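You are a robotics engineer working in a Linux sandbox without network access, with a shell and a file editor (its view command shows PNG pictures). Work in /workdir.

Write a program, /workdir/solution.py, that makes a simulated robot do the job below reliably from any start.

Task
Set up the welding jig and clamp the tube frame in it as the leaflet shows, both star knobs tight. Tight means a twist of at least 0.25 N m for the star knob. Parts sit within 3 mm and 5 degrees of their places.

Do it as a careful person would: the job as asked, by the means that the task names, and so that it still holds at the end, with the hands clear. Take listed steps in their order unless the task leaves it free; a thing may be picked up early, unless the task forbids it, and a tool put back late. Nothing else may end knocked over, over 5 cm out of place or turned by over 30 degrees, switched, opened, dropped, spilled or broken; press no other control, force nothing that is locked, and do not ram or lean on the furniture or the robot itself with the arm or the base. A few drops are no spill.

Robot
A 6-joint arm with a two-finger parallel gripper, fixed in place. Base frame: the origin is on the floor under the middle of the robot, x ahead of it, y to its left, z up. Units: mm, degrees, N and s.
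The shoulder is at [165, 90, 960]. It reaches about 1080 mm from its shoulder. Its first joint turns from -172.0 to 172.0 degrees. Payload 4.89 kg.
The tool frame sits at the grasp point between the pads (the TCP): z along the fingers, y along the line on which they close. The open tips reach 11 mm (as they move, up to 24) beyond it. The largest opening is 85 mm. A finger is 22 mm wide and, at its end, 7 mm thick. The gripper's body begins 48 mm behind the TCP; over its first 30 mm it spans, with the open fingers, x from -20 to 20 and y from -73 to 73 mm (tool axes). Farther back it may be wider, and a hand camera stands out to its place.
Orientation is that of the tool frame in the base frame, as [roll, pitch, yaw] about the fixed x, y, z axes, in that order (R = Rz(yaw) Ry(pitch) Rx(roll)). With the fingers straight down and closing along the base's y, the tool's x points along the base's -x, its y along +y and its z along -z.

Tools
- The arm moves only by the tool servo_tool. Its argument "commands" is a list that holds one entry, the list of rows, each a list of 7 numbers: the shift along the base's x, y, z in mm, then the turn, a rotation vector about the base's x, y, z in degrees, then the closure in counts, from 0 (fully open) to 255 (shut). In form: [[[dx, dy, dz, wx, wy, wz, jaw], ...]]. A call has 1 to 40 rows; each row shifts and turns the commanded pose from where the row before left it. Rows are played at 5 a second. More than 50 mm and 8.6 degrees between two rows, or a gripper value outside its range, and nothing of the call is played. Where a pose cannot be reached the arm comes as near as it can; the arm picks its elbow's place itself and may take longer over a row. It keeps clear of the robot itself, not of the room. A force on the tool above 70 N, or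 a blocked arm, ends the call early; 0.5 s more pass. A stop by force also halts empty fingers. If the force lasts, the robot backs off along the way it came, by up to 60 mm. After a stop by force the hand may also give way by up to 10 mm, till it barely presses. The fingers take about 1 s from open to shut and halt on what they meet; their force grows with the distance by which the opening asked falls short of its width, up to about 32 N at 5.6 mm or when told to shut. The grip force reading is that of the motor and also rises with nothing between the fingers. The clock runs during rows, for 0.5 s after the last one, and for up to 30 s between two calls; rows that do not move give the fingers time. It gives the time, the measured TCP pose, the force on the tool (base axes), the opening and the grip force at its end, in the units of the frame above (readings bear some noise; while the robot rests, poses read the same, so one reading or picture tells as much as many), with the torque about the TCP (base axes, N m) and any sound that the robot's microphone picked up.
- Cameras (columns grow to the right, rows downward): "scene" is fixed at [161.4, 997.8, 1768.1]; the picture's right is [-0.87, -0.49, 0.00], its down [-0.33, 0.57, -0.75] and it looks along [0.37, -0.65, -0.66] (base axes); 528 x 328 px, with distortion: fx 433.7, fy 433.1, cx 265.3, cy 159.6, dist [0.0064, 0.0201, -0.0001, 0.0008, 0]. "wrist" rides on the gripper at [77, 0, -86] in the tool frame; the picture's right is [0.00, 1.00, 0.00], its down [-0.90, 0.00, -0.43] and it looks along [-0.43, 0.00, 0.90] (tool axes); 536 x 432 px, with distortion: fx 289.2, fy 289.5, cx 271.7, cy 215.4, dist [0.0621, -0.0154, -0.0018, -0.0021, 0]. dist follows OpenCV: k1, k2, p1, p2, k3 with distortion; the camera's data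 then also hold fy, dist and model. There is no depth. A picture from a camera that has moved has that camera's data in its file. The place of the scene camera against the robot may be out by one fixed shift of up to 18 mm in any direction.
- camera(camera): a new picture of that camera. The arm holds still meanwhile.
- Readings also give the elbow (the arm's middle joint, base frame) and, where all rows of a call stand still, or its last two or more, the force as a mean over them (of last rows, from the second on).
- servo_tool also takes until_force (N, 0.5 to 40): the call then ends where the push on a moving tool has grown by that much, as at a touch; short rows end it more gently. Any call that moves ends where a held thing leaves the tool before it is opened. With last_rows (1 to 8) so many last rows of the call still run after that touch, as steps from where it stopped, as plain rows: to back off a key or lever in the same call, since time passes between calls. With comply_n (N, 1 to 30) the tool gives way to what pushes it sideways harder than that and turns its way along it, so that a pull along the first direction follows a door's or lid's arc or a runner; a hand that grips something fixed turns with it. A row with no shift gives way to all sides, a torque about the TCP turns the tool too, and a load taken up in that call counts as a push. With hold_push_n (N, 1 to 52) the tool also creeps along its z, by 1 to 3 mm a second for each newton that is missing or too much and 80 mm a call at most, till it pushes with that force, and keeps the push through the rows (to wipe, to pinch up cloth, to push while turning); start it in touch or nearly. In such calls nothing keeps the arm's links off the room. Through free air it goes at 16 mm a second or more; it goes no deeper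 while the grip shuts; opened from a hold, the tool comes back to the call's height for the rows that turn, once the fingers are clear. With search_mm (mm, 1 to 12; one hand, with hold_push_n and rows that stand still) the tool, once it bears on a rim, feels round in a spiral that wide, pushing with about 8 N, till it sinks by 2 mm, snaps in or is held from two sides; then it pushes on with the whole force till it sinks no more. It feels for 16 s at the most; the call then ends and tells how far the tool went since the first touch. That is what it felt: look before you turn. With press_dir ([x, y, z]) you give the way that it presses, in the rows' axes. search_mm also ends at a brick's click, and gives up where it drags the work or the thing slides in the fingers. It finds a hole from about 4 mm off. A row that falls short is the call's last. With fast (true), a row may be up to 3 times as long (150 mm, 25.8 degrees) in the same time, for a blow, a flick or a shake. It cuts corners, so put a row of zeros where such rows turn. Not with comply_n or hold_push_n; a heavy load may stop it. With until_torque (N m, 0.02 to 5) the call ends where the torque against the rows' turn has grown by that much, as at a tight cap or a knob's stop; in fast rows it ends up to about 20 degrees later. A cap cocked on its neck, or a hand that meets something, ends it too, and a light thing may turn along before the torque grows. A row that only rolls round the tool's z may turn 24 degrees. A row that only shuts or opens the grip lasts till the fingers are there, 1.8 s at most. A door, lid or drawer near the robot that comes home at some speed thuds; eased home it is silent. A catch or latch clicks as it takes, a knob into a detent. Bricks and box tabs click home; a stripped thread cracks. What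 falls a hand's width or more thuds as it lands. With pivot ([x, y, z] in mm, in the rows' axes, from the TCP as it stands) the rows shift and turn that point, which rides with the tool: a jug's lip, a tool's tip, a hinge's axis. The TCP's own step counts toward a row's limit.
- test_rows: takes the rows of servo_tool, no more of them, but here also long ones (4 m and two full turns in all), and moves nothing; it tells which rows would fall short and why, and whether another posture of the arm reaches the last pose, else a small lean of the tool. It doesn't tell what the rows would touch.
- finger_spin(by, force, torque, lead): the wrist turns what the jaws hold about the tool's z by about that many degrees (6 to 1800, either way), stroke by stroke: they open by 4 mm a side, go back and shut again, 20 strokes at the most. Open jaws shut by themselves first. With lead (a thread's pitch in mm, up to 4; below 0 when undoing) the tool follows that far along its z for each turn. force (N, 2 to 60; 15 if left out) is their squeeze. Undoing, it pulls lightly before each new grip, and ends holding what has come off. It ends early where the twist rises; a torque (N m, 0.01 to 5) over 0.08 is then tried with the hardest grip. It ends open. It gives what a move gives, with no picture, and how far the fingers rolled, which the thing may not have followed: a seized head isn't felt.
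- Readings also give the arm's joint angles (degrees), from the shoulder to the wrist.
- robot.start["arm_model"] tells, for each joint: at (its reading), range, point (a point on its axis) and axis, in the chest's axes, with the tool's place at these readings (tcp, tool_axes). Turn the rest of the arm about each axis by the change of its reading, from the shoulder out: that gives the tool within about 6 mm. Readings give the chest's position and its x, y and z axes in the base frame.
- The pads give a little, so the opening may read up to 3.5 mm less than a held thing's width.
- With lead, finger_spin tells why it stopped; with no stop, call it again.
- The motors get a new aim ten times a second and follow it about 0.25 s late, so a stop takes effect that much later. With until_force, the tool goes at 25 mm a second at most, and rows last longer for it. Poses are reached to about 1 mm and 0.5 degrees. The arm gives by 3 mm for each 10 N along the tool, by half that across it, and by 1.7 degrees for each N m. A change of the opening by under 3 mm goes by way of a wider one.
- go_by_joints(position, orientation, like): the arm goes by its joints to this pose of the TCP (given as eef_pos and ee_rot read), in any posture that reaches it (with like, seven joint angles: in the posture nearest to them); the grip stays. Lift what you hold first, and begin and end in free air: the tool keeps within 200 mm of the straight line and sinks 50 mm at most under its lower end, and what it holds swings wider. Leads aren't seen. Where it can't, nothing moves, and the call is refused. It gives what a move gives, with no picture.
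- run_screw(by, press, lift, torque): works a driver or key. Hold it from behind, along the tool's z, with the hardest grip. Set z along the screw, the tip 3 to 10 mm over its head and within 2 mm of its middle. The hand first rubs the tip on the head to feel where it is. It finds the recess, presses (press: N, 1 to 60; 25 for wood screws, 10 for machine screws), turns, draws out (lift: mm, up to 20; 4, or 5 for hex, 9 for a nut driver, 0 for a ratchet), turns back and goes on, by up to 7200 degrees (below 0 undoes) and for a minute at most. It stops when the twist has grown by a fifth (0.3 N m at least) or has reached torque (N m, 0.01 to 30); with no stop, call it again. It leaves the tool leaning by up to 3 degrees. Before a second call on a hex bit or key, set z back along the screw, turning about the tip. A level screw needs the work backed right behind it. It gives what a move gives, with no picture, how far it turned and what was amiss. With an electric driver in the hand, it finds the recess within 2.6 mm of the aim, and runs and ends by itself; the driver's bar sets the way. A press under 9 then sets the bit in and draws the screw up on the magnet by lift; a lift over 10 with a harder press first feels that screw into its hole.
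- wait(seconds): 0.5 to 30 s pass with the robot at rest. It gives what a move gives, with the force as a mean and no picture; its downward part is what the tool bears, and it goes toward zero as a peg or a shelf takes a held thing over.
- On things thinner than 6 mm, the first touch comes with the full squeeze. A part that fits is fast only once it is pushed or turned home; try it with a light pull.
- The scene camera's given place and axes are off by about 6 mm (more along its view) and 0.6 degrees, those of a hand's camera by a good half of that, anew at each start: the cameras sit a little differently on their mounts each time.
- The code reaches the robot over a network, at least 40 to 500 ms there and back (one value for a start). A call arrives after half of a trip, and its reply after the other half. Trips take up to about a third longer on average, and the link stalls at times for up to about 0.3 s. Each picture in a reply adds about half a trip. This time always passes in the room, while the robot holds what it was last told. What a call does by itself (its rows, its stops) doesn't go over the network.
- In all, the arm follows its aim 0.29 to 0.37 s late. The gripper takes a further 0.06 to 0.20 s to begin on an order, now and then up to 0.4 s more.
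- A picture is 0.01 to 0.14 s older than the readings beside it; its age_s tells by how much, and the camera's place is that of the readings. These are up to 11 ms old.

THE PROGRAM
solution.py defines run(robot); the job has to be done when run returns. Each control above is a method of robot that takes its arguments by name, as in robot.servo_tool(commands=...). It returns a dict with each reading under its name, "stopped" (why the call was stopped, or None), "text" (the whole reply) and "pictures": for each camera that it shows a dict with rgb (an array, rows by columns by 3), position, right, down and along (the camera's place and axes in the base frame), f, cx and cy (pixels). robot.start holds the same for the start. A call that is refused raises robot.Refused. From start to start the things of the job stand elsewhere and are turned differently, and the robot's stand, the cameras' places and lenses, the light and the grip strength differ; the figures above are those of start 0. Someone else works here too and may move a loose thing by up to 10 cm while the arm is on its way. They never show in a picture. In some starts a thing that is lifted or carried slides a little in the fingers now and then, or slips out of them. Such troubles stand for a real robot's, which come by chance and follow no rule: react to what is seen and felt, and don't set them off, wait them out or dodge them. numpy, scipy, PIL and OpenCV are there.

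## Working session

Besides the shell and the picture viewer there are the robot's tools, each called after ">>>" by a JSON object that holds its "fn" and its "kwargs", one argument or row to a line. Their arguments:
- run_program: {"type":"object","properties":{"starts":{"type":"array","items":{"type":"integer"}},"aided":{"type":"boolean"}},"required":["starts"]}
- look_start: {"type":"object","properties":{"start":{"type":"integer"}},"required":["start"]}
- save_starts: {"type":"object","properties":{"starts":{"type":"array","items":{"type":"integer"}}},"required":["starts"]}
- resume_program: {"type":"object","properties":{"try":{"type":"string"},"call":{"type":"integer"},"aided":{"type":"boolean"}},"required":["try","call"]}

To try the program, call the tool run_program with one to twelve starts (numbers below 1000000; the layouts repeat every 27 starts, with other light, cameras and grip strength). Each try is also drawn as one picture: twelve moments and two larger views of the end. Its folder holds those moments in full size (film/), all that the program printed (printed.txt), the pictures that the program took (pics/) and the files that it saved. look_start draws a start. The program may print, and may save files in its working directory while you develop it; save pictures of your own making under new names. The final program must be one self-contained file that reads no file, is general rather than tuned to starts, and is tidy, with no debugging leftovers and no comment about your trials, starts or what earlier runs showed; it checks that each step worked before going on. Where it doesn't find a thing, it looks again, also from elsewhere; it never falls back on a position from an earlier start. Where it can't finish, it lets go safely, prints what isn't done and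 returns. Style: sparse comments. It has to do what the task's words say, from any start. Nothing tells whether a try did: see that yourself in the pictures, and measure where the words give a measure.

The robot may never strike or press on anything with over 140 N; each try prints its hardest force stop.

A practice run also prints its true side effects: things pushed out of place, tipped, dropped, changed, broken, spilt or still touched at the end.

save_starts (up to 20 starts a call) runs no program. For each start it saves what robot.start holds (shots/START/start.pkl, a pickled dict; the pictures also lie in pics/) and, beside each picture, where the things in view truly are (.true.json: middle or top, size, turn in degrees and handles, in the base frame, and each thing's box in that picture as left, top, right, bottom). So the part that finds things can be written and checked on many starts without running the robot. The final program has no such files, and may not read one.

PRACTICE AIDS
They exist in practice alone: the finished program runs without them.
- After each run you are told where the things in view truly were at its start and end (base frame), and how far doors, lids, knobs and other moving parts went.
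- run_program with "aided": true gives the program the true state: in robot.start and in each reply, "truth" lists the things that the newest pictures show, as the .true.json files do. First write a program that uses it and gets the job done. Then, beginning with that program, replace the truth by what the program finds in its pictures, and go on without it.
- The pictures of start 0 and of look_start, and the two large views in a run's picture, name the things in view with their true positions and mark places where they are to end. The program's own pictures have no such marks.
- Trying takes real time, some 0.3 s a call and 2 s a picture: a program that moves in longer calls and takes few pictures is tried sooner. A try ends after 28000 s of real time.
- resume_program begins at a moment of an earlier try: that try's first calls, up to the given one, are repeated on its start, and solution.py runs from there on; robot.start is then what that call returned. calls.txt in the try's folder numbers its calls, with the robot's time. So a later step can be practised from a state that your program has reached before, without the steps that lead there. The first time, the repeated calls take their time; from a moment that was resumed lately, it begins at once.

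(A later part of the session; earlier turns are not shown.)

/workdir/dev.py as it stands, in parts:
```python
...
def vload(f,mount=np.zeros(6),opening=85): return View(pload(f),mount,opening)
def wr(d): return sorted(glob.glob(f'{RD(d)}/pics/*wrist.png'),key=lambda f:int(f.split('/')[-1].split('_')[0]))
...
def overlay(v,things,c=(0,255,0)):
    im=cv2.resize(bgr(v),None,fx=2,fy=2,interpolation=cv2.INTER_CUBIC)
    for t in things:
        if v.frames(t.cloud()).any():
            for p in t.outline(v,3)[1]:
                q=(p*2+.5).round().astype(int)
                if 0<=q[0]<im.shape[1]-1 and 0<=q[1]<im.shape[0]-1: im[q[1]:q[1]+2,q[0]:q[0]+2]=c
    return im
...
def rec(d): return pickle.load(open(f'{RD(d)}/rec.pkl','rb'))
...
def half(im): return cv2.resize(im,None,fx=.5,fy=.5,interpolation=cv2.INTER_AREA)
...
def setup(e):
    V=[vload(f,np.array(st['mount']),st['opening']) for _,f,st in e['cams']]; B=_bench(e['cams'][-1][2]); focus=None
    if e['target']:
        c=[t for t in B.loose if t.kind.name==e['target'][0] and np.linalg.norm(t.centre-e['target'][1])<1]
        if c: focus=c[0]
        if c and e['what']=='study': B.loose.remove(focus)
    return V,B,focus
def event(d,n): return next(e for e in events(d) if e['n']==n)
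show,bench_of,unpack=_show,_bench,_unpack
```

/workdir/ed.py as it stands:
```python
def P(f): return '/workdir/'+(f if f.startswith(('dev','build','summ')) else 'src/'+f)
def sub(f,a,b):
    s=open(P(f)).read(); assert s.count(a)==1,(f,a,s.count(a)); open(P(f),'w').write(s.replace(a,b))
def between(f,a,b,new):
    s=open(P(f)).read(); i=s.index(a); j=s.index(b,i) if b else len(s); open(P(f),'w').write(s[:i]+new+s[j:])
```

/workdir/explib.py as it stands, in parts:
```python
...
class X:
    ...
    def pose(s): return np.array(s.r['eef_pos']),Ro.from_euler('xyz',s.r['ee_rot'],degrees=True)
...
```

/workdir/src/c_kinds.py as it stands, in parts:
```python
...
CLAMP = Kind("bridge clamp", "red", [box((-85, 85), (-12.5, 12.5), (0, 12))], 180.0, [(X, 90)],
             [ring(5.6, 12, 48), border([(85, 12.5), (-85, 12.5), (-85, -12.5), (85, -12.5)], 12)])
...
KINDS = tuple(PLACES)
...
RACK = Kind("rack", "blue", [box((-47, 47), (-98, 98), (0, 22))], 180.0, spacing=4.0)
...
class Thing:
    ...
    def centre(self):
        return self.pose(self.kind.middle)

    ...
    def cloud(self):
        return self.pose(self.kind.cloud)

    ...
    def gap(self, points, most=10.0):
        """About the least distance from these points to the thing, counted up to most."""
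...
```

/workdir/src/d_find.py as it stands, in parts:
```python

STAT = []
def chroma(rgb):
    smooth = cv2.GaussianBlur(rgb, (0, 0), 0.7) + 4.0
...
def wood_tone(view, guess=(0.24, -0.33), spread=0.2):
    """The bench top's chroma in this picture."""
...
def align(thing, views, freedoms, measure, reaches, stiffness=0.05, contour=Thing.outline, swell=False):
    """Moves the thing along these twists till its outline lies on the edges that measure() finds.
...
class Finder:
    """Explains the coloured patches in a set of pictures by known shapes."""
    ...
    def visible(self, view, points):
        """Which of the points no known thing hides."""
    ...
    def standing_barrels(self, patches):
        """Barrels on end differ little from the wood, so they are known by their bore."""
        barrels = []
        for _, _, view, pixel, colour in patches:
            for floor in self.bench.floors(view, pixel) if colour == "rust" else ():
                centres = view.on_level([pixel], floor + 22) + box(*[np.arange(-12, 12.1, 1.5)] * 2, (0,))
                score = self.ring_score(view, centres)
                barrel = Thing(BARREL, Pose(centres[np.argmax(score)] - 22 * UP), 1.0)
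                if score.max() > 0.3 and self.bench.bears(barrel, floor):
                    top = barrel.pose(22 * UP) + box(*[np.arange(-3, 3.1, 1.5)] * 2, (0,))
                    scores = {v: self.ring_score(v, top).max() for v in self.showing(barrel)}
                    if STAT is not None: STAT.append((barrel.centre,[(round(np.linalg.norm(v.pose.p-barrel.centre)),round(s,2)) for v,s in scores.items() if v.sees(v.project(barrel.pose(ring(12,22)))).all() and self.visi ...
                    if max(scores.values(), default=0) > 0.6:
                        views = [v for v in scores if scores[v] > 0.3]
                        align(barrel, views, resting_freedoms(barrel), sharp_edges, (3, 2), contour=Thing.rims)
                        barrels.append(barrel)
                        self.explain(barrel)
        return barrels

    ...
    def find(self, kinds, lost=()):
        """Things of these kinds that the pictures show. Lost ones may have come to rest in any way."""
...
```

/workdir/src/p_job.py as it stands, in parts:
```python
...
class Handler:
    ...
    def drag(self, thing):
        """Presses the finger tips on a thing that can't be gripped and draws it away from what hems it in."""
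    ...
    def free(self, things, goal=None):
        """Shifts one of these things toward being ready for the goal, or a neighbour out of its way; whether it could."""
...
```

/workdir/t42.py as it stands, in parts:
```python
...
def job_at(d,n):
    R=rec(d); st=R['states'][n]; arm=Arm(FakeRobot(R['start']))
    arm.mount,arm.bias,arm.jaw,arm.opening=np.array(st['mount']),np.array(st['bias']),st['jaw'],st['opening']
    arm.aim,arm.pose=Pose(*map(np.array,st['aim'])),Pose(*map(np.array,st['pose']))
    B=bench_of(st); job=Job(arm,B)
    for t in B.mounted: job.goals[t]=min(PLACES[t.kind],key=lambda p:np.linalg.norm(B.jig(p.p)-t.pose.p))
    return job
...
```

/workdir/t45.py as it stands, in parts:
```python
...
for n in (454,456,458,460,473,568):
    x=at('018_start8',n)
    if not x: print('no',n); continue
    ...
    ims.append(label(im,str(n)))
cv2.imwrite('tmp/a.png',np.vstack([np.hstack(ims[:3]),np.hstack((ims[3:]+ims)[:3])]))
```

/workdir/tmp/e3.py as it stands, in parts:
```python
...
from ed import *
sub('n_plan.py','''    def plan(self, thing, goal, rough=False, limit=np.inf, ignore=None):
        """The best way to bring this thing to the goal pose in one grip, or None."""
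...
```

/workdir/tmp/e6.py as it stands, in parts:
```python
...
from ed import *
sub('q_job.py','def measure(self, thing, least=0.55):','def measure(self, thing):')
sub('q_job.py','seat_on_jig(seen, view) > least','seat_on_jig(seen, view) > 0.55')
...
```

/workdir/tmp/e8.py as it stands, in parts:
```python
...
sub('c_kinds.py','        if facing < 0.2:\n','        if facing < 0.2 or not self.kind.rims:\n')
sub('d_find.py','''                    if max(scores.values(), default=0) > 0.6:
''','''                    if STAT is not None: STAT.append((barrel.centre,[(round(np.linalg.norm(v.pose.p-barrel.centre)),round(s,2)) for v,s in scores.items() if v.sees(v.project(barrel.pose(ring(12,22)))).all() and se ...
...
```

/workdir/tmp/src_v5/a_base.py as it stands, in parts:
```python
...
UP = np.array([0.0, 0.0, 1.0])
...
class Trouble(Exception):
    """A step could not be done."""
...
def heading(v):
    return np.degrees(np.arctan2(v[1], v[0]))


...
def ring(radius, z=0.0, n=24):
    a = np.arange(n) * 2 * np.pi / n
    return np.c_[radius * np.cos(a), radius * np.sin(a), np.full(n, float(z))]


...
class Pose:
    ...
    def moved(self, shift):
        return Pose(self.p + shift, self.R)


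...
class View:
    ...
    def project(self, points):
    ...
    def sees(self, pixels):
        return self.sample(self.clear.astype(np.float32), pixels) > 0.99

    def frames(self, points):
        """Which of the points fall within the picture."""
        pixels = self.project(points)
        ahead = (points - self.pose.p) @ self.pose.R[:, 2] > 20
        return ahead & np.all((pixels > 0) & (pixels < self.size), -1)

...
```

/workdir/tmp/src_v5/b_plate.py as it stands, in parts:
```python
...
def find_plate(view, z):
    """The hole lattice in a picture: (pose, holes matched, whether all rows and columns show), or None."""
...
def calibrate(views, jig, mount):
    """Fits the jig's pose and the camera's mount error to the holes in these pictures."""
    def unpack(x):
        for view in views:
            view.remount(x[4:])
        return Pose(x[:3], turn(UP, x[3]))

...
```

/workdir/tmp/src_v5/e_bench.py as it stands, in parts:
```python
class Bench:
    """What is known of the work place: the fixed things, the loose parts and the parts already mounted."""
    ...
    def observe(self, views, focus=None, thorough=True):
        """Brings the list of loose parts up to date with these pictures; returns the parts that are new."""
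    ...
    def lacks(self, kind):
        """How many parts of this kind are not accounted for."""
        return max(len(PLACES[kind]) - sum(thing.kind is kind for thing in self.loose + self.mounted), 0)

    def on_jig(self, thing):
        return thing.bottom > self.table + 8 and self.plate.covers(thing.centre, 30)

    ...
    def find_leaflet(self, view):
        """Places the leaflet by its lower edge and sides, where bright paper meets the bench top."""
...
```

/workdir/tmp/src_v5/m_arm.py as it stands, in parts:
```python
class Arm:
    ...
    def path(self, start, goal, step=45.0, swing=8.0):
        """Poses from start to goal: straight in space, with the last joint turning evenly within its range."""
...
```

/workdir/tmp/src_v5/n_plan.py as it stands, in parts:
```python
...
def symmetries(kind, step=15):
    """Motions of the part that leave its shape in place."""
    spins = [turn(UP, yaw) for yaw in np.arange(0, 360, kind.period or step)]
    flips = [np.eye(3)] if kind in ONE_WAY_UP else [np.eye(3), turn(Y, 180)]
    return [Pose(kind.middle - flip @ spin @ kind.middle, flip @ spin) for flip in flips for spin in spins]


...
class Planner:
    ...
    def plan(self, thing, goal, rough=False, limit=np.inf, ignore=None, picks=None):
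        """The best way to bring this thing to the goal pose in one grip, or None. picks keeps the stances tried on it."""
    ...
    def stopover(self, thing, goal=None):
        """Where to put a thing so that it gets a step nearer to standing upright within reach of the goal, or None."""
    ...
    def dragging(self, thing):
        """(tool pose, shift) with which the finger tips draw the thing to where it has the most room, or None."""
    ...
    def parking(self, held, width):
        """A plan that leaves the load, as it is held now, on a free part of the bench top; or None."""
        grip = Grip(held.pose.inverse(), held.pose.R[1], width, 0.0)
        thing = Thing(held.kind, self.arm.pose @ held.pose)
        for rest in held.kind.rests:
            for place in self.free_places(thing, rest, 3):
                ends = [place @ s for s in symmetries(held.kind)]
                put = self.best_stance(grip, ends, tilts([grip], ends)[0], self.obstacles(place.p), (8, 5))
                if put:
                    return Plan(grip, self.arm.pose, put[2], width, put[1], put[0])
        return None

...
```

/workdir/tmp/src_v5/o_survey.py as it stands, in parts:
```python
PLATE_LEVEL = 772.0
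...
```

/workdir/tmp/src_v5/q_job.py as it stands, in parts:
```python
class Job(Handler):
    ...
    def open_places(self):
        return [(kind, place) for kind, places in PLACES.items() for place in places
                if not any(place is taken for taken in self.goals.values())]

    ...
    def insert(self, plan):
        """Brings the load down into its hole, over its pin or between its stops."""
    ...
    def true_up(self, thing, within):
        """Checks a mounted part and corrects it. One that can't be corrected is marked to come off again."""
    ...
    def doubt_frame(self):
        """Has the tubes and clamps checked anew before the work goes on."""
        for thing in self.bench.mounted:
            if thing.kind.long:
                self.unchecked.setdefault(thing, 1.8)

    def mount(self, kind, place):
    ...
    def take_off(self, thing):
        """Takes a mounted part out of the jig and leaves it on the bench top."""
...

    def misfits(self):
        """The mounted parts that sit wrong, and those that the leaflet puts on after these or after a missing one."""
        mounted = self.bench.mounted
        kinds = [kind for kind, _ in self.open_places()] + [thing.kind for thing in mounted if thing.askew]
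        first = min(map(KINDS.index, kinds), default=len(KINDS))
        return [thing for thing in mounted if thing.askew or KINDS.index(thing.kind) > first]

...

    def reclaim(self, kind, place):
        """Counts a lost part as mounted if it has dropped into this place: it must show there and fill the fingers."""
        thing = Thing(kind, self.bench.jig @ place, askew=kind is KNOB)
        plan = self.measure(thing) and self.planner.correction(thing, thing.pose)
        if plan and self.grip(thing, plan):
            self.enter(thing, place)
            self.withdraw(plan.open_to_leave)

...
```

```bash
cd /workdir && cat > tmp/e9.py <<'EOF'
import sys; sys.path.insert(0,'/workdir')
from ed import *
sub('d_find.py','STAT = []\n','')
between('d_find.py','                    if STAT is not None','''                        align(barrel, views''','''                    views = [v for v in scores if scores[v] > 0.3]
                    rim = barrel.pose(ring(10, 22))
                    doubts = [v for v in scores if v not in views and v.sees(v.project(rim)).all() and self.visible(v, rim).all()]
                    if max(scores.values(), default=0) > 0.6 and len(doubts) <= len(views):
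''')
sub('n_plan.py','ends = [place @ s for s in symmetries(held.kind)]','ends = [place.moved(3 * UP) @ s for s in symmetries(held.kind)]')
between('q_job.py','    def misfits(','    def reclaim(','''    def misfits(self, strays):
        """The mounted parts that sit wrong or hem in a stray, and all that the leaflet puts on after these or a missing one."""
        mounted = self.bench.mounted
        wrong = [thing for thing in mounted
                 if thing.askew or thing.kind is CLAMP and any(thing.gap(stray.cloud(), 30) < 30 for stray in strays)]
        kinds = [kind for kind, _ in self.open_places()] + [thing.kind for thing in wrong]
        first = min(map(KINDS.index, kinds), default=len(KINDS))
        return [thing for thing in mounted if thing in wrong or KINDS.index(thing.kind) > first]

    def advance(self):
        """Takes the next step: clears the jig of what doesn't belong there, checks a part or mounts one."""
        strays = [thing for thing in self.bench.loose if self.bench.on_jig(thing)]
        misfits = self.misfits(strays)
        if strays:
            self.doubt_frame()
        if strays and self.free(strays):
            return
        if misfits:
            self.take_off(max(misfits, key=lambda thing: KINDS.index(thing.kind)))
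        elif strays:
            self.drag(strays[0])
            raise Trouble(f"the {strays[0].kind.name} is caught in the jig")
        elif self.unchecked:
            self.true_up(*next(iter(self.unchecked.items())))
        else:
            self.mount(*self.open_places()[0])

''')
EOF
python tmp/e9.py && sed -n '/def standing_barrels/,/return barrels/p' src/d_find.py && cat > t48.py <<'EOF'
from t42 import *
# start 1 survey again
d='018_start1'; V=[vload(f) for f in wr(d)[1:]]; print(len(V))
k=len(V)-18
class A: pass
found=find_plate(V[k],PLATE_LEVEL); jig,mount,counts,misfit=calibrate(V[k:k+7],found[0],np.zeros(6)); print(jig.p,mount,misfit)
V=[vload(f,mount) for f in wr(d)[1:]]; views=V[-10:]
bench=Bench(jig,np.median([wood_tone(v) for v in views],0)); bench.leaflet=bench.find_leaflet(V[-11])
racks=Finder(bench,views).find([RACK]); print(show(racks),[heading(r.pose.R[:,0]) for r in racks])
bench.rack=racks[0]; bench.solids.append(racks[0]); print(show(bench.observe(views,thorough=False)),[bench.lacks(k) for k in KINDS])
rm=[half(overlay(v,racks)) for v in views if v.frames(racks[0].centre[None]).all() or any(v.frames(r.centre[None]).all() for r in racks)]
cv2.imwrite('tmp/a.png',np.hstack(rm[:3]))
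for n in (460,473,574):
    e=event('018_start8',n); V,B,f=setup(e); new=B.observe(V); print(n,show(new))
job=job_at('018_start8',460); B=job.bench; B.loose=[t for t in B.loose if not B.on_jig(t)]+new[:1]; s=job.planner.stopover(new[0]); print(s and show(job.planner.plan(new[0],s,True)), show(job.planner.dragging(new[0]) or ''))
job=job_at('018_start4',708); st=rec('018_start4')['states'][708]; print(show(job.planner.parking(unpack(st['held']),st['width'])))
EOF
rm -f tmp/a.png; OMP_NUM_THREADS=1 timeout 550 python -u t48.py
```

```text
    def standing_barrels(self, patches):
        """Barrels on end differ little from the wood, so they are known by their bore."""
        barrels = []
        for _, _, view, pixel, colour in patches:
            for floor in self.bench.floors(view, pixel) if colour == "rust" else ():
                centres = view.on_level([pixel], floor + 22) + box(*[np.arange(-12, 12.1, 1.5)] * 2, (0,))
                score = self.ring_score(view, centres)
                barrel = Thing(BARREL, Pose(centres[np.argmax(score)] - 22 * UP), 1.0)
                if score.max() > 0.3 and self.bench.bears(barrel, floor):
                    top = barrel.pose(22 * UP) + box(*[np.arange(-3, 3.1, 1.5)] * 2, (0,))
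                    scores = {v: self.ring_score(v, top).max() for v in self.showing(barrel)}
                    views = [v for v in scores if scores[v] > 0.3]
                    rim = barrel.pose(ring(10, 22))
                    doubts = [v for v in scores if v not in views and v.sees(v.project(rim)).all() and self.visible(v, rim).all()]
                    if max(scores.values(), default=0) > 0.6 and len(doubts) <= len(views):
                        align(barrel, views, resting_freedoms(barrel), sharp_edges, (3, 2), contour=Thing.rims)
                        barrels.append(barrel)
                        self.explain(barrel)
        return barrels
20
[ 549.64680548 -200.30090505  772.43810655] [ 0.91605692 -2.68893263 -3.88279765 -0.17717525  0.11510475 -0.2141694 ] 0.2111613060719005
[rack@[444.8, -520.5, 751.4]q0.76] [np.float64(-0.1911511576064074)]
[hinge barrel@[754.1, -98.8, 751.4]q1.00, hinge barrel@[389.7, -336.7, 751.4]q1.00, long tube@[553.1, 23.9, 752.9]q0.91, long tube@[610.9, 89.1, 752.9]q0.70, short tube@[484.5, 175.8, 752.9]q0.97, short tube@[531.3, 336.3, 752.9]q0.98, bridge clamp@[609.7, -506.7, 746.4]q0.98, stop pin@[392.7, -285.3, 766.4]q0.99, locating pin@[584.4, -672.4, 773.4]q0.99, stop pin@[543.6, -552.6, 766.4]q1.00, stop pin@[388.8, -388.9, 766.4]q1.00, stop pin@[835.1, -446.2, 766.4]q0.98, washer@[367.8, -485.2, 745.4]q1.00, stop pin@[710.9, -591.4, 766.4]q1.00, locating pin@[707.0, -295.1, 773.4]q0.70, washer@[440.2, -747.8, 745.4]q1.00, bridge clamp@[769.0, -668.0, 746.4]q0.98, stop pin@[854.7, -396.1, 766.4]q1.00, star knob@[398.1, 317.4, 753.4]q0.97, star knob@[823.0, 237.9, 753.4]q0.97] [0, 0, 0, 0, 0, 0, 0, 0]
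460 [hinge barrel@[799.3, -150.0, 782.8]ax[-0.08, 0.98, 0.16]~q0.71]
473 [hinge barrel@[799.2, -150.0, 782.9]ax[-0.06, 0.98, 0.18]~q0.71]
574 [hinge barrel@[799.4, -150.1, 782.4]ax[-0.05, 0.98, 0.19]~q0.68]
plan(c6.4 t11,0 w22X o36,30) [[799.4, -150.1, 819.8], [-33.81, 9.06, 0.0]]
plan(c0.0 t0,0 w24 o24,32)
```

View /workdir/tmp/a.png

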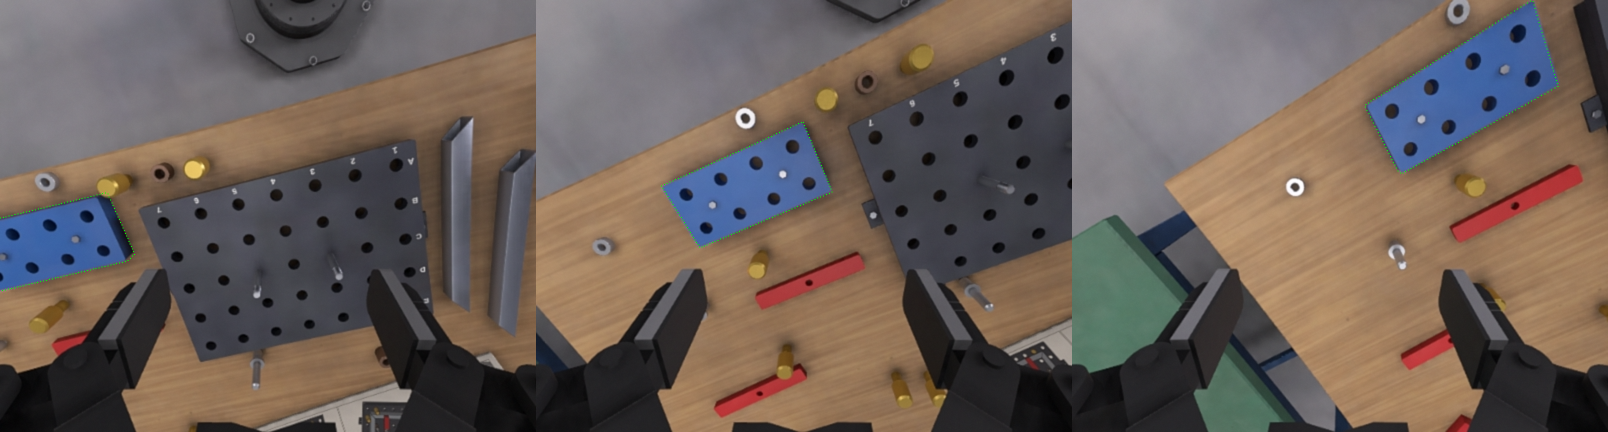

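```bash
cd /workdir && wc -l src/*.py && cat src/q_job.py
```

```text
   233 src/a_base.py
   110 src/b_plate.py
   195 src/c_kinds.py
   366 src/d_find.py
   110 src/e_bench.py
    44 src/f_match.py
   159 src/m_arm.py
   305 src/n_plan.py
    80 src/o_survey.py
   207 src/p_job.py
   241 src/q_job.py
    15 src/z_run.py
  2065 total


class Job(Handler):
    """Mounts the parts in the leaflet's order and checks each of them."""

    def __init__(self, arm, bench):
        super().__init__(arm, bench)
        self.goals = {}
        self.unchecked = {}

    def open_places(self):
        return [(kind, place) for kind, places in PLACES.items() for place in places
                if not any(place is taken for taken in self.goals.values())]

    def aim_load(self, plan, slides):
        """Measures how the load sits in the fingers; returns the tool's pose that brings it to the plan's goal."""
        self.check_hold()
        view = self.arm.look()
        if self.held.kind not in TUBES:
            self.held.pose = seat_in_fingers(self.held, view, slides)
        return self.put(plan).moved(jig_offset(view, self.bench.jig))

    def feel_in(self, tool):
        """Works a part that has caught on an edge down into its place; returns by how much it stops short."""
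        arm = self.arm
        arm.play([arm.aim] * 3, hold_push_n=10, search_mm=4, press_dir=[0, 0, -1])
        arm.aim = arm.pose
        arm.move(Pose(np.r_[arm.pose.p[:2], tool.p[2] - 12], tool.R), step=2.5, until_force=8)
        self.check_hold()
        return arm.pose.p[2] - tool.p[2]

    def insert(self, plan):
        """Brings the load down into its hole, over its pin or between its stops."""
        kind, gripped = self.held.kind, self.held.pose
        bored = kind not in TUBES + (KNOB,)
        entered = ENTRY[KNOB] + 8 if kind is KNOB else min(ENTRY[kind] - 7, 18)
        for attempt in range(4):
            self.held.pose = gripped
            self.travel(plan.put.moved((ENTRY[kind] + 20) * UP))
            tool = self.aim_load(plan, slides=attempt != 1)
            if not self.planner.wrist_clear(tool):
                continue
            short = self.lower(tool, ENTRY[kind] + 2, 12)
            if short > 2 and bored:
                short = self.feel_in(tool)
            if short < (4 if bored and attempt < 2 else entered):
                return tool
            self.arm.go(tool.moved((ENTRY[kind] + 20) * UP), step=5)
        raise Trouble(f"the {kind.name} does not go into its place")

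    def tighten(self, tool):
        """Screws the knob down; whether it took the full twist."""
        for _ in range(4):
            why = self.arm.spin(1800, force=15, torque=TWIST) or ""
            if "torque asked for" in why or self.arm.pose.p[2] < tool.p[2] - 3:
                break
        return "torque asked for" in why

    def over(self, thing, other_side=False):
        """A pose from which the camera has a clear view of a mounted part."""
        yaws = heading(thing.pose.R[:, 0]) + np.array([0, 180]) if thing.kind.long else self.arm.facing(thing.centre) + np.array([0, 100])
        tools = sorted((Pose(thing.centre + 15 * UP, tool_axes(yaw)) for yaw in yaws), key=lambda tool: abs(self.arm.roll(tool)))
        tool = tools[1] if other_side and self.arm.reaches(tools[1]) else tools[0]
        return self.overview(tool) if thing.kind.long else self.planner.raised(self.planner.standoff(tool, 100), None)

    def measure(self, thing):
        """Corrects a mounted part's pose from a new picture; False if it isn't there."""
        self.arm.set_opening(85)
        for other_side in (False, True):
            self.travel(self.over(thing, other_side))
            view = self.arm.look()
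            offset = jig_offset(view, self.bench.jig)
            seen = Thing(thing.kind, thing.pose.moved(offset))
            if seat_on_jig(seen, view) > 0.55:
                thing.pose = seen.pose.moved(-offset)
                return True
        return False

    def errors(self, thing):
        """How far, in mm and degrees, a mounted part is from its place."""
        goal = self.bench.jig @ self.goals[thing]
        swing = wrap(heading(thing.pose.R[:, 0]) - heading(goal.R[:, 0]), 180) * thing.kind.long
        return np.linalg.norm(np.maximum(thing.pose.p - goal.p, [-np.inf, -np.inf, 0])), abs(swing)

    def nudge(self, thing):
        """Grips a part that sits near its place and moves it home."""
        arm, goal = self.arm, self.bench.jig @ self.goals[thing]
        plan = self.planner.correction(thing, goal @ Pose(0.3 * Y) if thing.kind in TUBES else goal)
        if plan and self.grip(thing, plan):
            tool = self.put(plan)
            if thing.kind.long:
                arm.move(tool, step=2, until_force=10)
                arm.settle(tool, 0.5)
            else:
                self.feel_in(tool)
            self.withdraw(plan.open_to_leave)
            thing.pose = goal

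    def true_up(self, thing, within):
        """Checks a mounted part and corrects it. One that can't be corrected is marked to come off again."""
        clamped = thing.kind in (LONG_TUBE, CLAMP) and any(
            other.kind is KNOB and np.hypot(*(other.centre - thing.centre)[:2]) < 95 for other in self.bench.mounted)
        slacks = (1,) if clamped or thing.kind is KNOB else (0, 0.3, 0.6, 1)
        for slack in slacks:
            if not self.measure(thing):
                self.forget(thing)
                raise Trouble(f"the {thing.kind.name} is not at its place")
            distance, swing = self.errors(thing)
            if distance < within + slack * (2.8 - within) and swing < 2.5 + 2 * slack:
                del self.unchecked[thing]
                return
            if slack < slacks[-1]:
                self.nudge(thing)
        thing.askew = True
        raise Trouble(f"the {thing.kind.name} does not sit in its place")

    def enter(self, thing, place):
        """Counts a part as mounted, pending its check."""
        self.bench.mounted.append(thing)
        self.goals[thing] = place
        self.unchecked[thing] = 1.2 if thing.kind in TUBES else 1.6

    def forget(self, thing):
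        self.bench.mounted.remove(thing)
        del self.goals[thing]
        self.unchecked.pop(thing, None)
        self.last_seen[thing.kind] = thing.centre

    def doubt_frame(self):
        """Has the tubes and clamps checked anew before the work goes on."""
        for thing in self.bench.mounted:
            if thing.kind.long:
                self.unchecked.setdefault(thing, 1.8)

    def mount(self, kind, place):
        goal = self.bench.jig @ place
        first = goal @ ROOMY[kind] if kind in TUBES else goal
        plan = self.take(self.choose(kind, first), first)
        tool = self.insert(plan)
        thing = Thing(kind, first, askew=kind is KNOB and not self.tighten(tool))
        self.enter(thing, place)
        if kind in (SHORT_TUBE, BARREL, WASHER, KNOB) and all(other is not kind for other, _ in self.open_places()):
            self.doubt_frame()
        self.withdraw(plan.open_to_leave + 6 * (kind is KNOB))
        if thing.askew:
            raise Trouble("the star knob does not get tight")

    def take_off(self, thing):
        """Takes a mounted part out of the jig and leaves it on the bench top."""
        arm, plan = self.arm, self.planner.correction(thing, thing.pose)
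        if not plan:
            raise Trouble(f"there is no room to take off the {thing.kind.name}")
        if not self.grip(thing, plan):
            self.forget(thing)
            raise Trouble(f"the fingers missed the {thing.kind.name}")
        thing.askew = True
        if thing.kind is KNOB and not any("come off" in (arm.spin(-1800, force=30, torque=3 * TWIST) or "") for _ in range(4)):
            self.withdraw(plan.open_to_pick)
            raise Trouble("the star knob does not come off")
        self.forget(thing)
        self.park()

    def misfits(self, strays):
        """The mounted parts that sit wrong or hem in a stray, and all that the leaflet puts on after these or a missing one."""
        mounted = self.bench.mounted
        wrong = [thing for thing in mounted
                 if thing.askew or thing.kind is CLAMP and any(thing.gap(stray.cloud(), 30) < 30 for stray in strays)]
        kinds = [kind for kind, _ in self.open_places()] + [thing.kind for thing in wrong]
        first = min(map(KINDS.index, kinds), default=len(KINDS))
        return [thing for thing in mounted if thing in wrong or KINDS.index(thing.kind) > first]

    def advance(self):
        """Takes the next step: clears the jig of what doesn't belong there, checks a part or mounts one."""
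        strays = [thing for thing in self.bench.loose if self.bench.on_jig(thing)]
        misfits = self.misfits(strays)
        if strays:
            self.doubt_frame()
        if strays and self.free(strays):
            return
        if misfits:
            self.take_off(max(misfits, key=lambda thing: KINDS.index(thing.kind)))
        elif strays:
            self.drag(strays[0])
            raise Trouble(f"the {strays[0].kind.name} is caught in the jig")
        elif self.unchecked:
            self.true_up(*next(iter(self.unchecked.items())))
        else:
            self.mount(*self.open_places()[0])

    def reclaim(self, kind, place):
        """Counts a lost part as mounted if it has dropped into this place: it must show there and fill the fingers."""
        thing = Thing(kind, self.bench.jig @ place, askew=kind is KNOB)
        plan = self.measure(thing) and self.planner.correction(thing, thing.pose)
        if plan and self.grip(thing, plan):
            self.enter(thing, place)
            self.withdraw(plan.open_to_leave)

    def recount(self):
        """After a part is lost at the jig: is the frame still in place, and has the part dropped into its own?"""
        self.doubt_frame()
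        for thing in list(self.unchecked):
            if not self.measure(thing):
                self.forget(thing)
        for kind, place in self.open_places():
            if self.bench.lacks(kind) and np.hypot(*(self.last_seen.get(kind, np.inf) - self.bench.jig(place.p))[:2]) < 20:
                self.reclaim(kind, place)

    def recover(self):
        """Frees the hand and finds again what has gone astray."""
        self.empty_hand()
        if any(self.bench.lacks(kind) and self.bench.plate.covers(spot, 60) for kind, spot in self.last_seen.items()):
            self.recount()
        while self.last_seen:
            kind = next(iter(self.last_seen))
            self.search(kind)
            del self.last_seen[kind]

    def do(self):
        """Works through the leaflet; returns why it had to give up, or None."""
        mishaps, shaken, most = [], False, 0
        for _ in range(250):
            try:
                if shaken:
                    self.recover()
                shaken = False
                if not self.open_places() and not self.unchecked:
                    return None
                self.advance()
            except Trouble as trouble:
                mishaps, shaken = mishaps + [trouble], True
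                if len(mishaps) > 12 or sum(isinstance(mishap, Missing) for mishap in mishaps) > 1:
                    return trouble
            if len(self.goals) > most and not self.unchecked:
                mishaps, most = [], len(self.goals)
        return Trouble("the work makes no headway")

    def stand_clear(self):
        """Leaves any load on the bench and lifts the hand away from the work."""
        self.empty_hand()
        self.arm.set_opening(85)
        self.travel(Pose(self.bench.jig([-120, 0, 260]), tool_axes(self.arm.facing(self.bench.jig.p))))
```

```bash
cd /workdir && cat t42.py && cat build.py && cat src/z_run.py
```

```text
# offline: what would advance() do at a state?
from dev import *
import sys
class FakeRobot:
    Refused=Exception
    def __init__(s,start): s.start=start
def job_at(d,n):
    R=rec(d); st=R['states'][n]; arm=Arm(FakeRobot(R['start']))
    arm.mount,arm.bias,arm.jaw,arm.opening=np.array(st['mount']),np.array(st['bias']),st['jaw'],st['opening']
    arm.aim,arm.pose=Pose(*map(np.array,st['aim'])),Pose(*map(np.array,st['pose']))
    B=bench_of(st); job=Job(arm,B)
    for t in B.mounted: job.goals[t]=min(PLACES[t.kind],key=lambda p:np.linalg.norm(B.jig(p.p)-t.pose.p))
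    return job
if __name__=='__main__':
  for a in sys.argv[1:]:
    d,n=a.split(':'); job=job_at(d,int(n)); B,P=job.bench,job.planner
    strays=[t for t in B.loose if B.on_jig(t)]; print(a,show(strays),'local',[B.jig.inverse()(t.centre).round(0) for t in strays])
    for k in range(12):
        t0=time.time(); done=[]
        job.shift=lambda thing,place: done.append(('shift',show(thing),show(Thing(thing.kind,place)),show(P.plan(thing,place,True))))
        def take_off(thing):
            print('  take_off',show(thing),show(P.correction(thing,thing.pose))); job.forget(thing)
        job.take_off=take_off
        job.drag=lambda thing: done.append(('drag',show(thing),show(P.dragging(thing) or 'None')))
        try: job.advance()
        except Trouble as e: print('  !',e)
        print('  ',done,round(time.time()-t0,1),'s')
        if done: break
# build.py            -> clean solution;  build.py dev -> with recorder;  build.py dev RUN CALL -> resume state
import glob,sys,pickle,base64
src=''.join(open(f).read() for f in sorted(glob.glob('/workdir/src/[a-z]_*.py')))
a=sys.argv[1:]
if a:
    tail=open('/workdir/devtail.py').read()
    L=[]
    for x in a[1:]:
        d,n,*pre=x.split(':',2); R=pickle.load(open(f'/workdir/runs/{d}/rec.pkl','rb')); n=int(n)
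        m=n
        while 'time' not in R['calls'][m-1-R['n0']][2]: m-=1
        print(x,'-> resume at call',m)
        L.append(dict(n=m,state=R['states'][n],start=R['start'],pre=''.join(pre),key=R['calls'][m-1-R['n0']][2]['time'],src=x))
    if L: tail=tail.replace('_RESUMES = []','_RESUMES = _pk.loads(_b64.b64decode(%r))'%base64.b64encode(pickle.dumps(L)))
    import os
    if os.environ.get('INJECT'):
        import json
        N=dict(sto='stop pin',lon='long tube',sho='short tube',loc='locating pin',bar='hinge barrel',cla='bridge clamp',was='washer',kno='star knob')
        key=lambda s:int(abs(sum(pickle.load(open(f'/workdir/shots/{s}/start.pkl','rb'))['pictures']['scene']['position']))*10+.5)
        I={(key(s) if s!='seed' else s):({N[k]:v for k,v in d.items()} if s!='seed' else d) for s,d in eval(os.environ['INJECT']).items()}
        tail=tail.replace('_INJECT = {}','_INJECT = '+repr(I))
    if os.environ.get('SETUP'):
        key=lambda s:int(abs(sum(pickle.load(open(f'/workdir/shots/{s}/start.pkl','rb'))['pictures']['scene']['position']))*10+.5)
        tail+=open('/workdir/exptail.py').read().replace('_SETUP = {}','_SETUP = '+repr({key(s):v for s,v in eval(os.environ['SETUP']).items()}))
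    src+=tail
open('/workdir/solution.py','w').write(src)


def run(robot):
    arm, job, faults = Arm(robot), None, []
    try:
        job = Job(arm, explore(arm))
        trouble = job.do()
        faults += [str(trouble)] if trouble else []
        job.stand_clear()
    except Trouble as trouble:
        faults.append(str(trouble))
    left = [kind.name for kind, _ in job.open_places()] if job else [kind.name for kind in KINDS]
    if left:
        faults.append("still to be mounted: " + ", ".join(left))
    print("Not done: " + "; ".join(faults) if faults else "The frame is clamped in the jig and both knobs are tight.")
```

```bash
cd /workdir && python build.py dev && OMP_NUM_THREADS=1 timeout 400 python -u t42.py 018_start4:627 018_start2:584; cat src/p_job.py
```

```text
018_start4:627 [star knob@[623.4, 279.7, 785.3]ax[0.0, 0.0, -1.0]] local [array([-26.,  80.,  13.])]
  take_off star knob@[649.9, 250.0, 831.2] plan(c0.3 t0,0 w37 o51,45)
   [] 11.6 s
   [('shift', 'star knob@[623.4, 279.7, 785.3]ax[0.0, 0.0, -1.0]', 'star knob@[680.0, -100.0, 753.3]ax[0.0, 0.0, -1.0]', 'plan(c10.4 t8,8 w37 o47,45)')] 23.4 s
018_start2:584 [washer@[780.3, -94.9, 776.7]~] local [array([ 30., -95.,   5.])]
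  take_off washer@[750.4, 50.3, 814.0] plan(c4.2 t0,0 w24 o38,32)
   [] 8.9 s
  take_off bridge clamp@[750.3, -49.7, 803.0] plan(c0.6 t0,0 w25 o39,33)
   [] 7.3 s
  ! the washer is caught in the jig
   [('drag', 'washer@[780.3, -94.9, 776.7]~', '[[780.3, -94.9, 805.8], [0.0, 22.0, 0.0]]')] 6.5 s


# Where a tube is first set down, seen from its place: off its stops and clear of the other tubes' ends.
ROOMY = {LONG_TUBE: Pose(-2.5 * Y), SHORT_TUBE: Pose(np.array([-11.6, 5.6, 0]), turn(UP, -8))}
TWIST = 0.45
FAR_SPOTS = ((330, -330), (330, -580), (100, -640), (-120, -620), (-130, -120), (-130, 120), (-120, 620), (100, 620),
             (330, 560), (330, 320), (220, 120), (220, -120))


class Handler:
    """Finds, takes, carries and sets down the loose parts."""

    def __init__(self, arm, bench):
        self.arm, self.bench = arm, bench
        self.planner = Planner(arm, bench)
        self.held = None
        self.width = 0.0
        self.last_seen = {}

    def travel(self, goal):
        self.arm.go(*self.planner.way(goal, self.held), step=20 if self.held else 45)

    def overview(self, tool):
        """A pose over this grip from which a long part shows from end to end."""
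        return self.planner.raised(Pose(tool([45, 0, -185]), tool.R), None)

    def pictures(self, spots, *how):
        self.arm.set_opening(85)
        return survey(self.arm, self.bench.jig, self.travel, self.planner.roomy, spots, *how)

    def study(self, thing):
        """Forgets how a thing lies and works that out anew, from three sides."""
        spot = self.bench.jig.inverse()(thing.centre)[:2]
        self.last_seen[thing.kind] = thing.centre
        views = [view for swing, steepest in ((70, 32), (-70, 32), (0, 8))
                 for view in self.pictures([spot], 320 if thing.kind.long else 250, swing, steepest)]
        if views:
            self.bench.loose = [other for other in self.bench.loose if other is not thing]
            self.bench.observe(views)

    def search(self, kind):
        """Looks for a missing part: first round where it was last, then all over the bench."""
        bench = self.bench
        spot = bench.jig.inverse()(self.last_seen.get(kind, bench.jig.p))[:2]
        around = np.clip(spot + ring(140, 0, 5)[:, :2], (-130, -600), (330, 600))
        for spots, *how in (([spot], 360), (around, 300), (SURVEY_SPOTS, 390), (FAR_SPOTS, 330), (SURVEY_SPOTS, 330, 70, 26)):
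            views = self.pictures(spots, *how) if bench.lacks(kind) else []
            for thing in bench.observe(views) if views else ():
                if thing.kind is kind and thing in bench.loose:
                    self.study(thing)

    def inspect(self, thing, pose):
        self.arm.set_opening(85)
        self.travel(pose)
        self.last_seen[thing.kind] = thing.centre
        new = self.bench.observe([self.arm.look()], focus=thing)
        if thing not in self.bench.loose:
            for other in new:
                if other.kind is thing.kind and other in self.bench.loose:
                    self.study(other)
            raise Trouble(f"the {thing.kind.name} is no longer where it was")

    def take(self, thing, goal, rough=False):
        """Looks at the thing from close by and grips it in a way that suits the goal; returns that plan."""
        planner = self.planner
        plan = planner.plan(thing, goal, rough)
        if plan and thing.kind.long:
            self.inspect(thing, self.overview(plan.pick))
            plan = planner.plan(thing, goal, rough)
        if plan:
            self.inspect(thing, planner.standoff(plan.pick))
            plan = planner.plan(thing, goal, rough)
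        if not plan:
            raise Trouble(f"there is no room to grip the {thing.kind.name}")
        if not self.grip(thing, plan):
            self.study(thing)
            raise Trouble(f"the fingers missed the {thing.kind.name}")
        self.bench.loose.remove(thing)
        return plan

    def grip(self, thing, plan):
        """Closes the fingers on the thing; False, with the hand drawn back, if that fails."""
        arm, standoff = self.arm, self.planner.standoff(plan.pick)
        arm.set_opening(plan.open_to_pick)
        if np.linalg.norm(arm.aim.p - standoff.p) > 25 or np.linalg.norm(turn_between(arm.aim.R, standoff.R)) > 10:
            self.travel(standoff)
        else:
            arm.play(arm.route([standoff]), rest=2)
        blocked = arm.move(plan.pick, step=5, until_force=6) and (plan.pick.p - arm.pose.p) @ plan.pick.R[:, 2] > 3
        if not blocked:
            arm.settle(plan.pick, 0.8)
            arm.fingers(0)
        if blocked or abs(arm.opening - plan.grip.width) > 4.5:
            self.planner.failed.append(plan.pick)
            self.withdraw(plan.open_to_pick)
            return False
        nominal = plan.grip.tool.inverse()
        measured = arm.pose.inverse() @ plan.pick @ nominal
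        self.held = Thing(thing.kind, Pose(np.array([measured.p[0], nominal.p[1], measured.p[2]]), nominal.R))
        self.width = arm.opening
        return True

    def withdraw(self, opening):
        arm = self.arm
        arm.fingers(opening)
        self.held = None
        arm.go(self.planner.standoff(arm.aim, 30), step=10)
        arm.go(self.planner.standoff(arm.aim, 45), step=25)

    def holding(self):
        return self.held is not None and self.arm.opening > 0.6 * self.width

    def check_hold(self):
        if not self.holding():
            raise Trouble(f"the {self.held.kind.name} has left the fingers")

    def put(self, plan):
        return plan.put @ plan.grip.tool.inverse() @ self.held.pose.inverse()

    def lower(self, tool, above, beyond):
        """Lowers the load till it bears; returns by how much it stops short of this pose."""
        if not self.arm.move(tool.moved(above * UP), step=10, until_force=8):
            self.arm.settle(tool.moved(above * UP), 0.4)
            self.arm.move(tool.moved(-beyond * UP), step=2.5, until_force=8)
        self.check_hold()
        return self.arm.pose.p[2] - tool.p[2]

    def set_down(self, plan):
        """Leaves the load on the bench top; returns it as a loose thing."""
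        self.travel(plan.put.moved(30 * UP))
        self.check_hold()
        thing = Thing(self.held.kind, plan.put @ plan.grip.tool.inverse())
        if self.lower(self.put(plan), 6, 20) > 12:
            self.bench.unknown.append(thing)
            raise Trouble(f"something is in the way where the {thing.kind.name} was to stand")
        self.withdraw(plan.open_to_leave)
        self.bench.loose.append(thing)
        return thing

    def shift(self, thing, place):
        """Puts a loose thing down at another place on the bench."""
        self.study(self.set_down(self.take(thing, place, rough=True)))

    def park(self):
        """Leaves the load, as it is held now, on a free part of the bench top."""
        self.arm.go(self.planner.raised(self.arm.aim, self.held), step=10)
        self.check_hold()
        plan = self.planner.parking(self.held, self.width)
        if not plan:
            raise Trouble(f"there is no room to put down the {self.held.kind.name}")
        self.study(self.set_down(plan))

    def drag(self, thing):
        """Presses the finger tips on a thing that can't be gripped and draws it away from what hems it in."""
        arm, planner = self.arm, self.planner
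        tool, shift = planner.dragging(thing) or (None, None)
        if not tool:
            raise Trouble(f"the {thing.kind.name} is out of the fingers' reach")
        arm.set_opening(0)
        self.travel(planner.standoff(tool))
        arm.move(planner.standoff(tool, -8), step=4, until_force=4)
        arm.go(arm.aim.moved(-2 * UP))
        if arm.move(arm.aim.moved(shift), step=2.5, until_force=10):
            arm.go(arm.aim.moved(-2 * unit(shift)))
        self.withdraw(0)
        self.study(thing)

    def free(self, things, goal=None):
        """Shifts one of these things toward being ready for the goal, or a neighbour out of its way; whether it could."""
        gaps = {other: min(thing.gap(other.cloud(), 50) for thing in things) for other in self.bench.loose if other not in things}
        for thing in things + sorted((other for other in gaps if gaps[other] < 50), key=gaps.get):
            place = self.planner.stopover(thing, goal if thing in things else None)
            if place:
                self.shift(thing, place)
                return True
        return False

    def choose(self, kind, goal):
        """A part of this kind that can go to the goal in one grip. If none can, one is made ready."""
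        planner, bench = self.planner, self.bench
        for _ in range(8):
            if all(thing.kind is not kind for thing in bench.loose):
                self.search(kind)
            things = sorted((thing for thing in bench.loose if thing.kind is kind),
                            key=lambda thing: (not thing.upright, np.linalg.norm(thing.centre - self.arm.base)))
            if not things:
                raise Missing(f"no {kind.name} is to be seen")
            askew = [thing for thing in bench.loose if thing.askew]
            plans = [(plan.cost + np.linalg.norm(thing.centre - goal.p) / 500, thing) for thing in things
                     for plan in [planner.plan(thing, goal, limit=6)] if plan]
            place = askew and planner.stopover(askew[0])
            if place:
                self.shift(askew[0], place)
            elif plans:
                return min(plans, key=lambda option: option[0])[1]
            elif not self.free(things, goal):
                self.drag(things[0])
        raise Trouble(f"no {kind.name} can be gripped")

    def empty_hand(self):
        """Puts down the load, or notes where it left the fingers."""
        if self.holding():
            self.park()
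        elif self.held:
            self.last_seen[self.held.kind], self.held = self.arm.pose(self.held.centre), None
            self.arm.fingers(self.width + 5)
            self.arm.wait(2.0)
```

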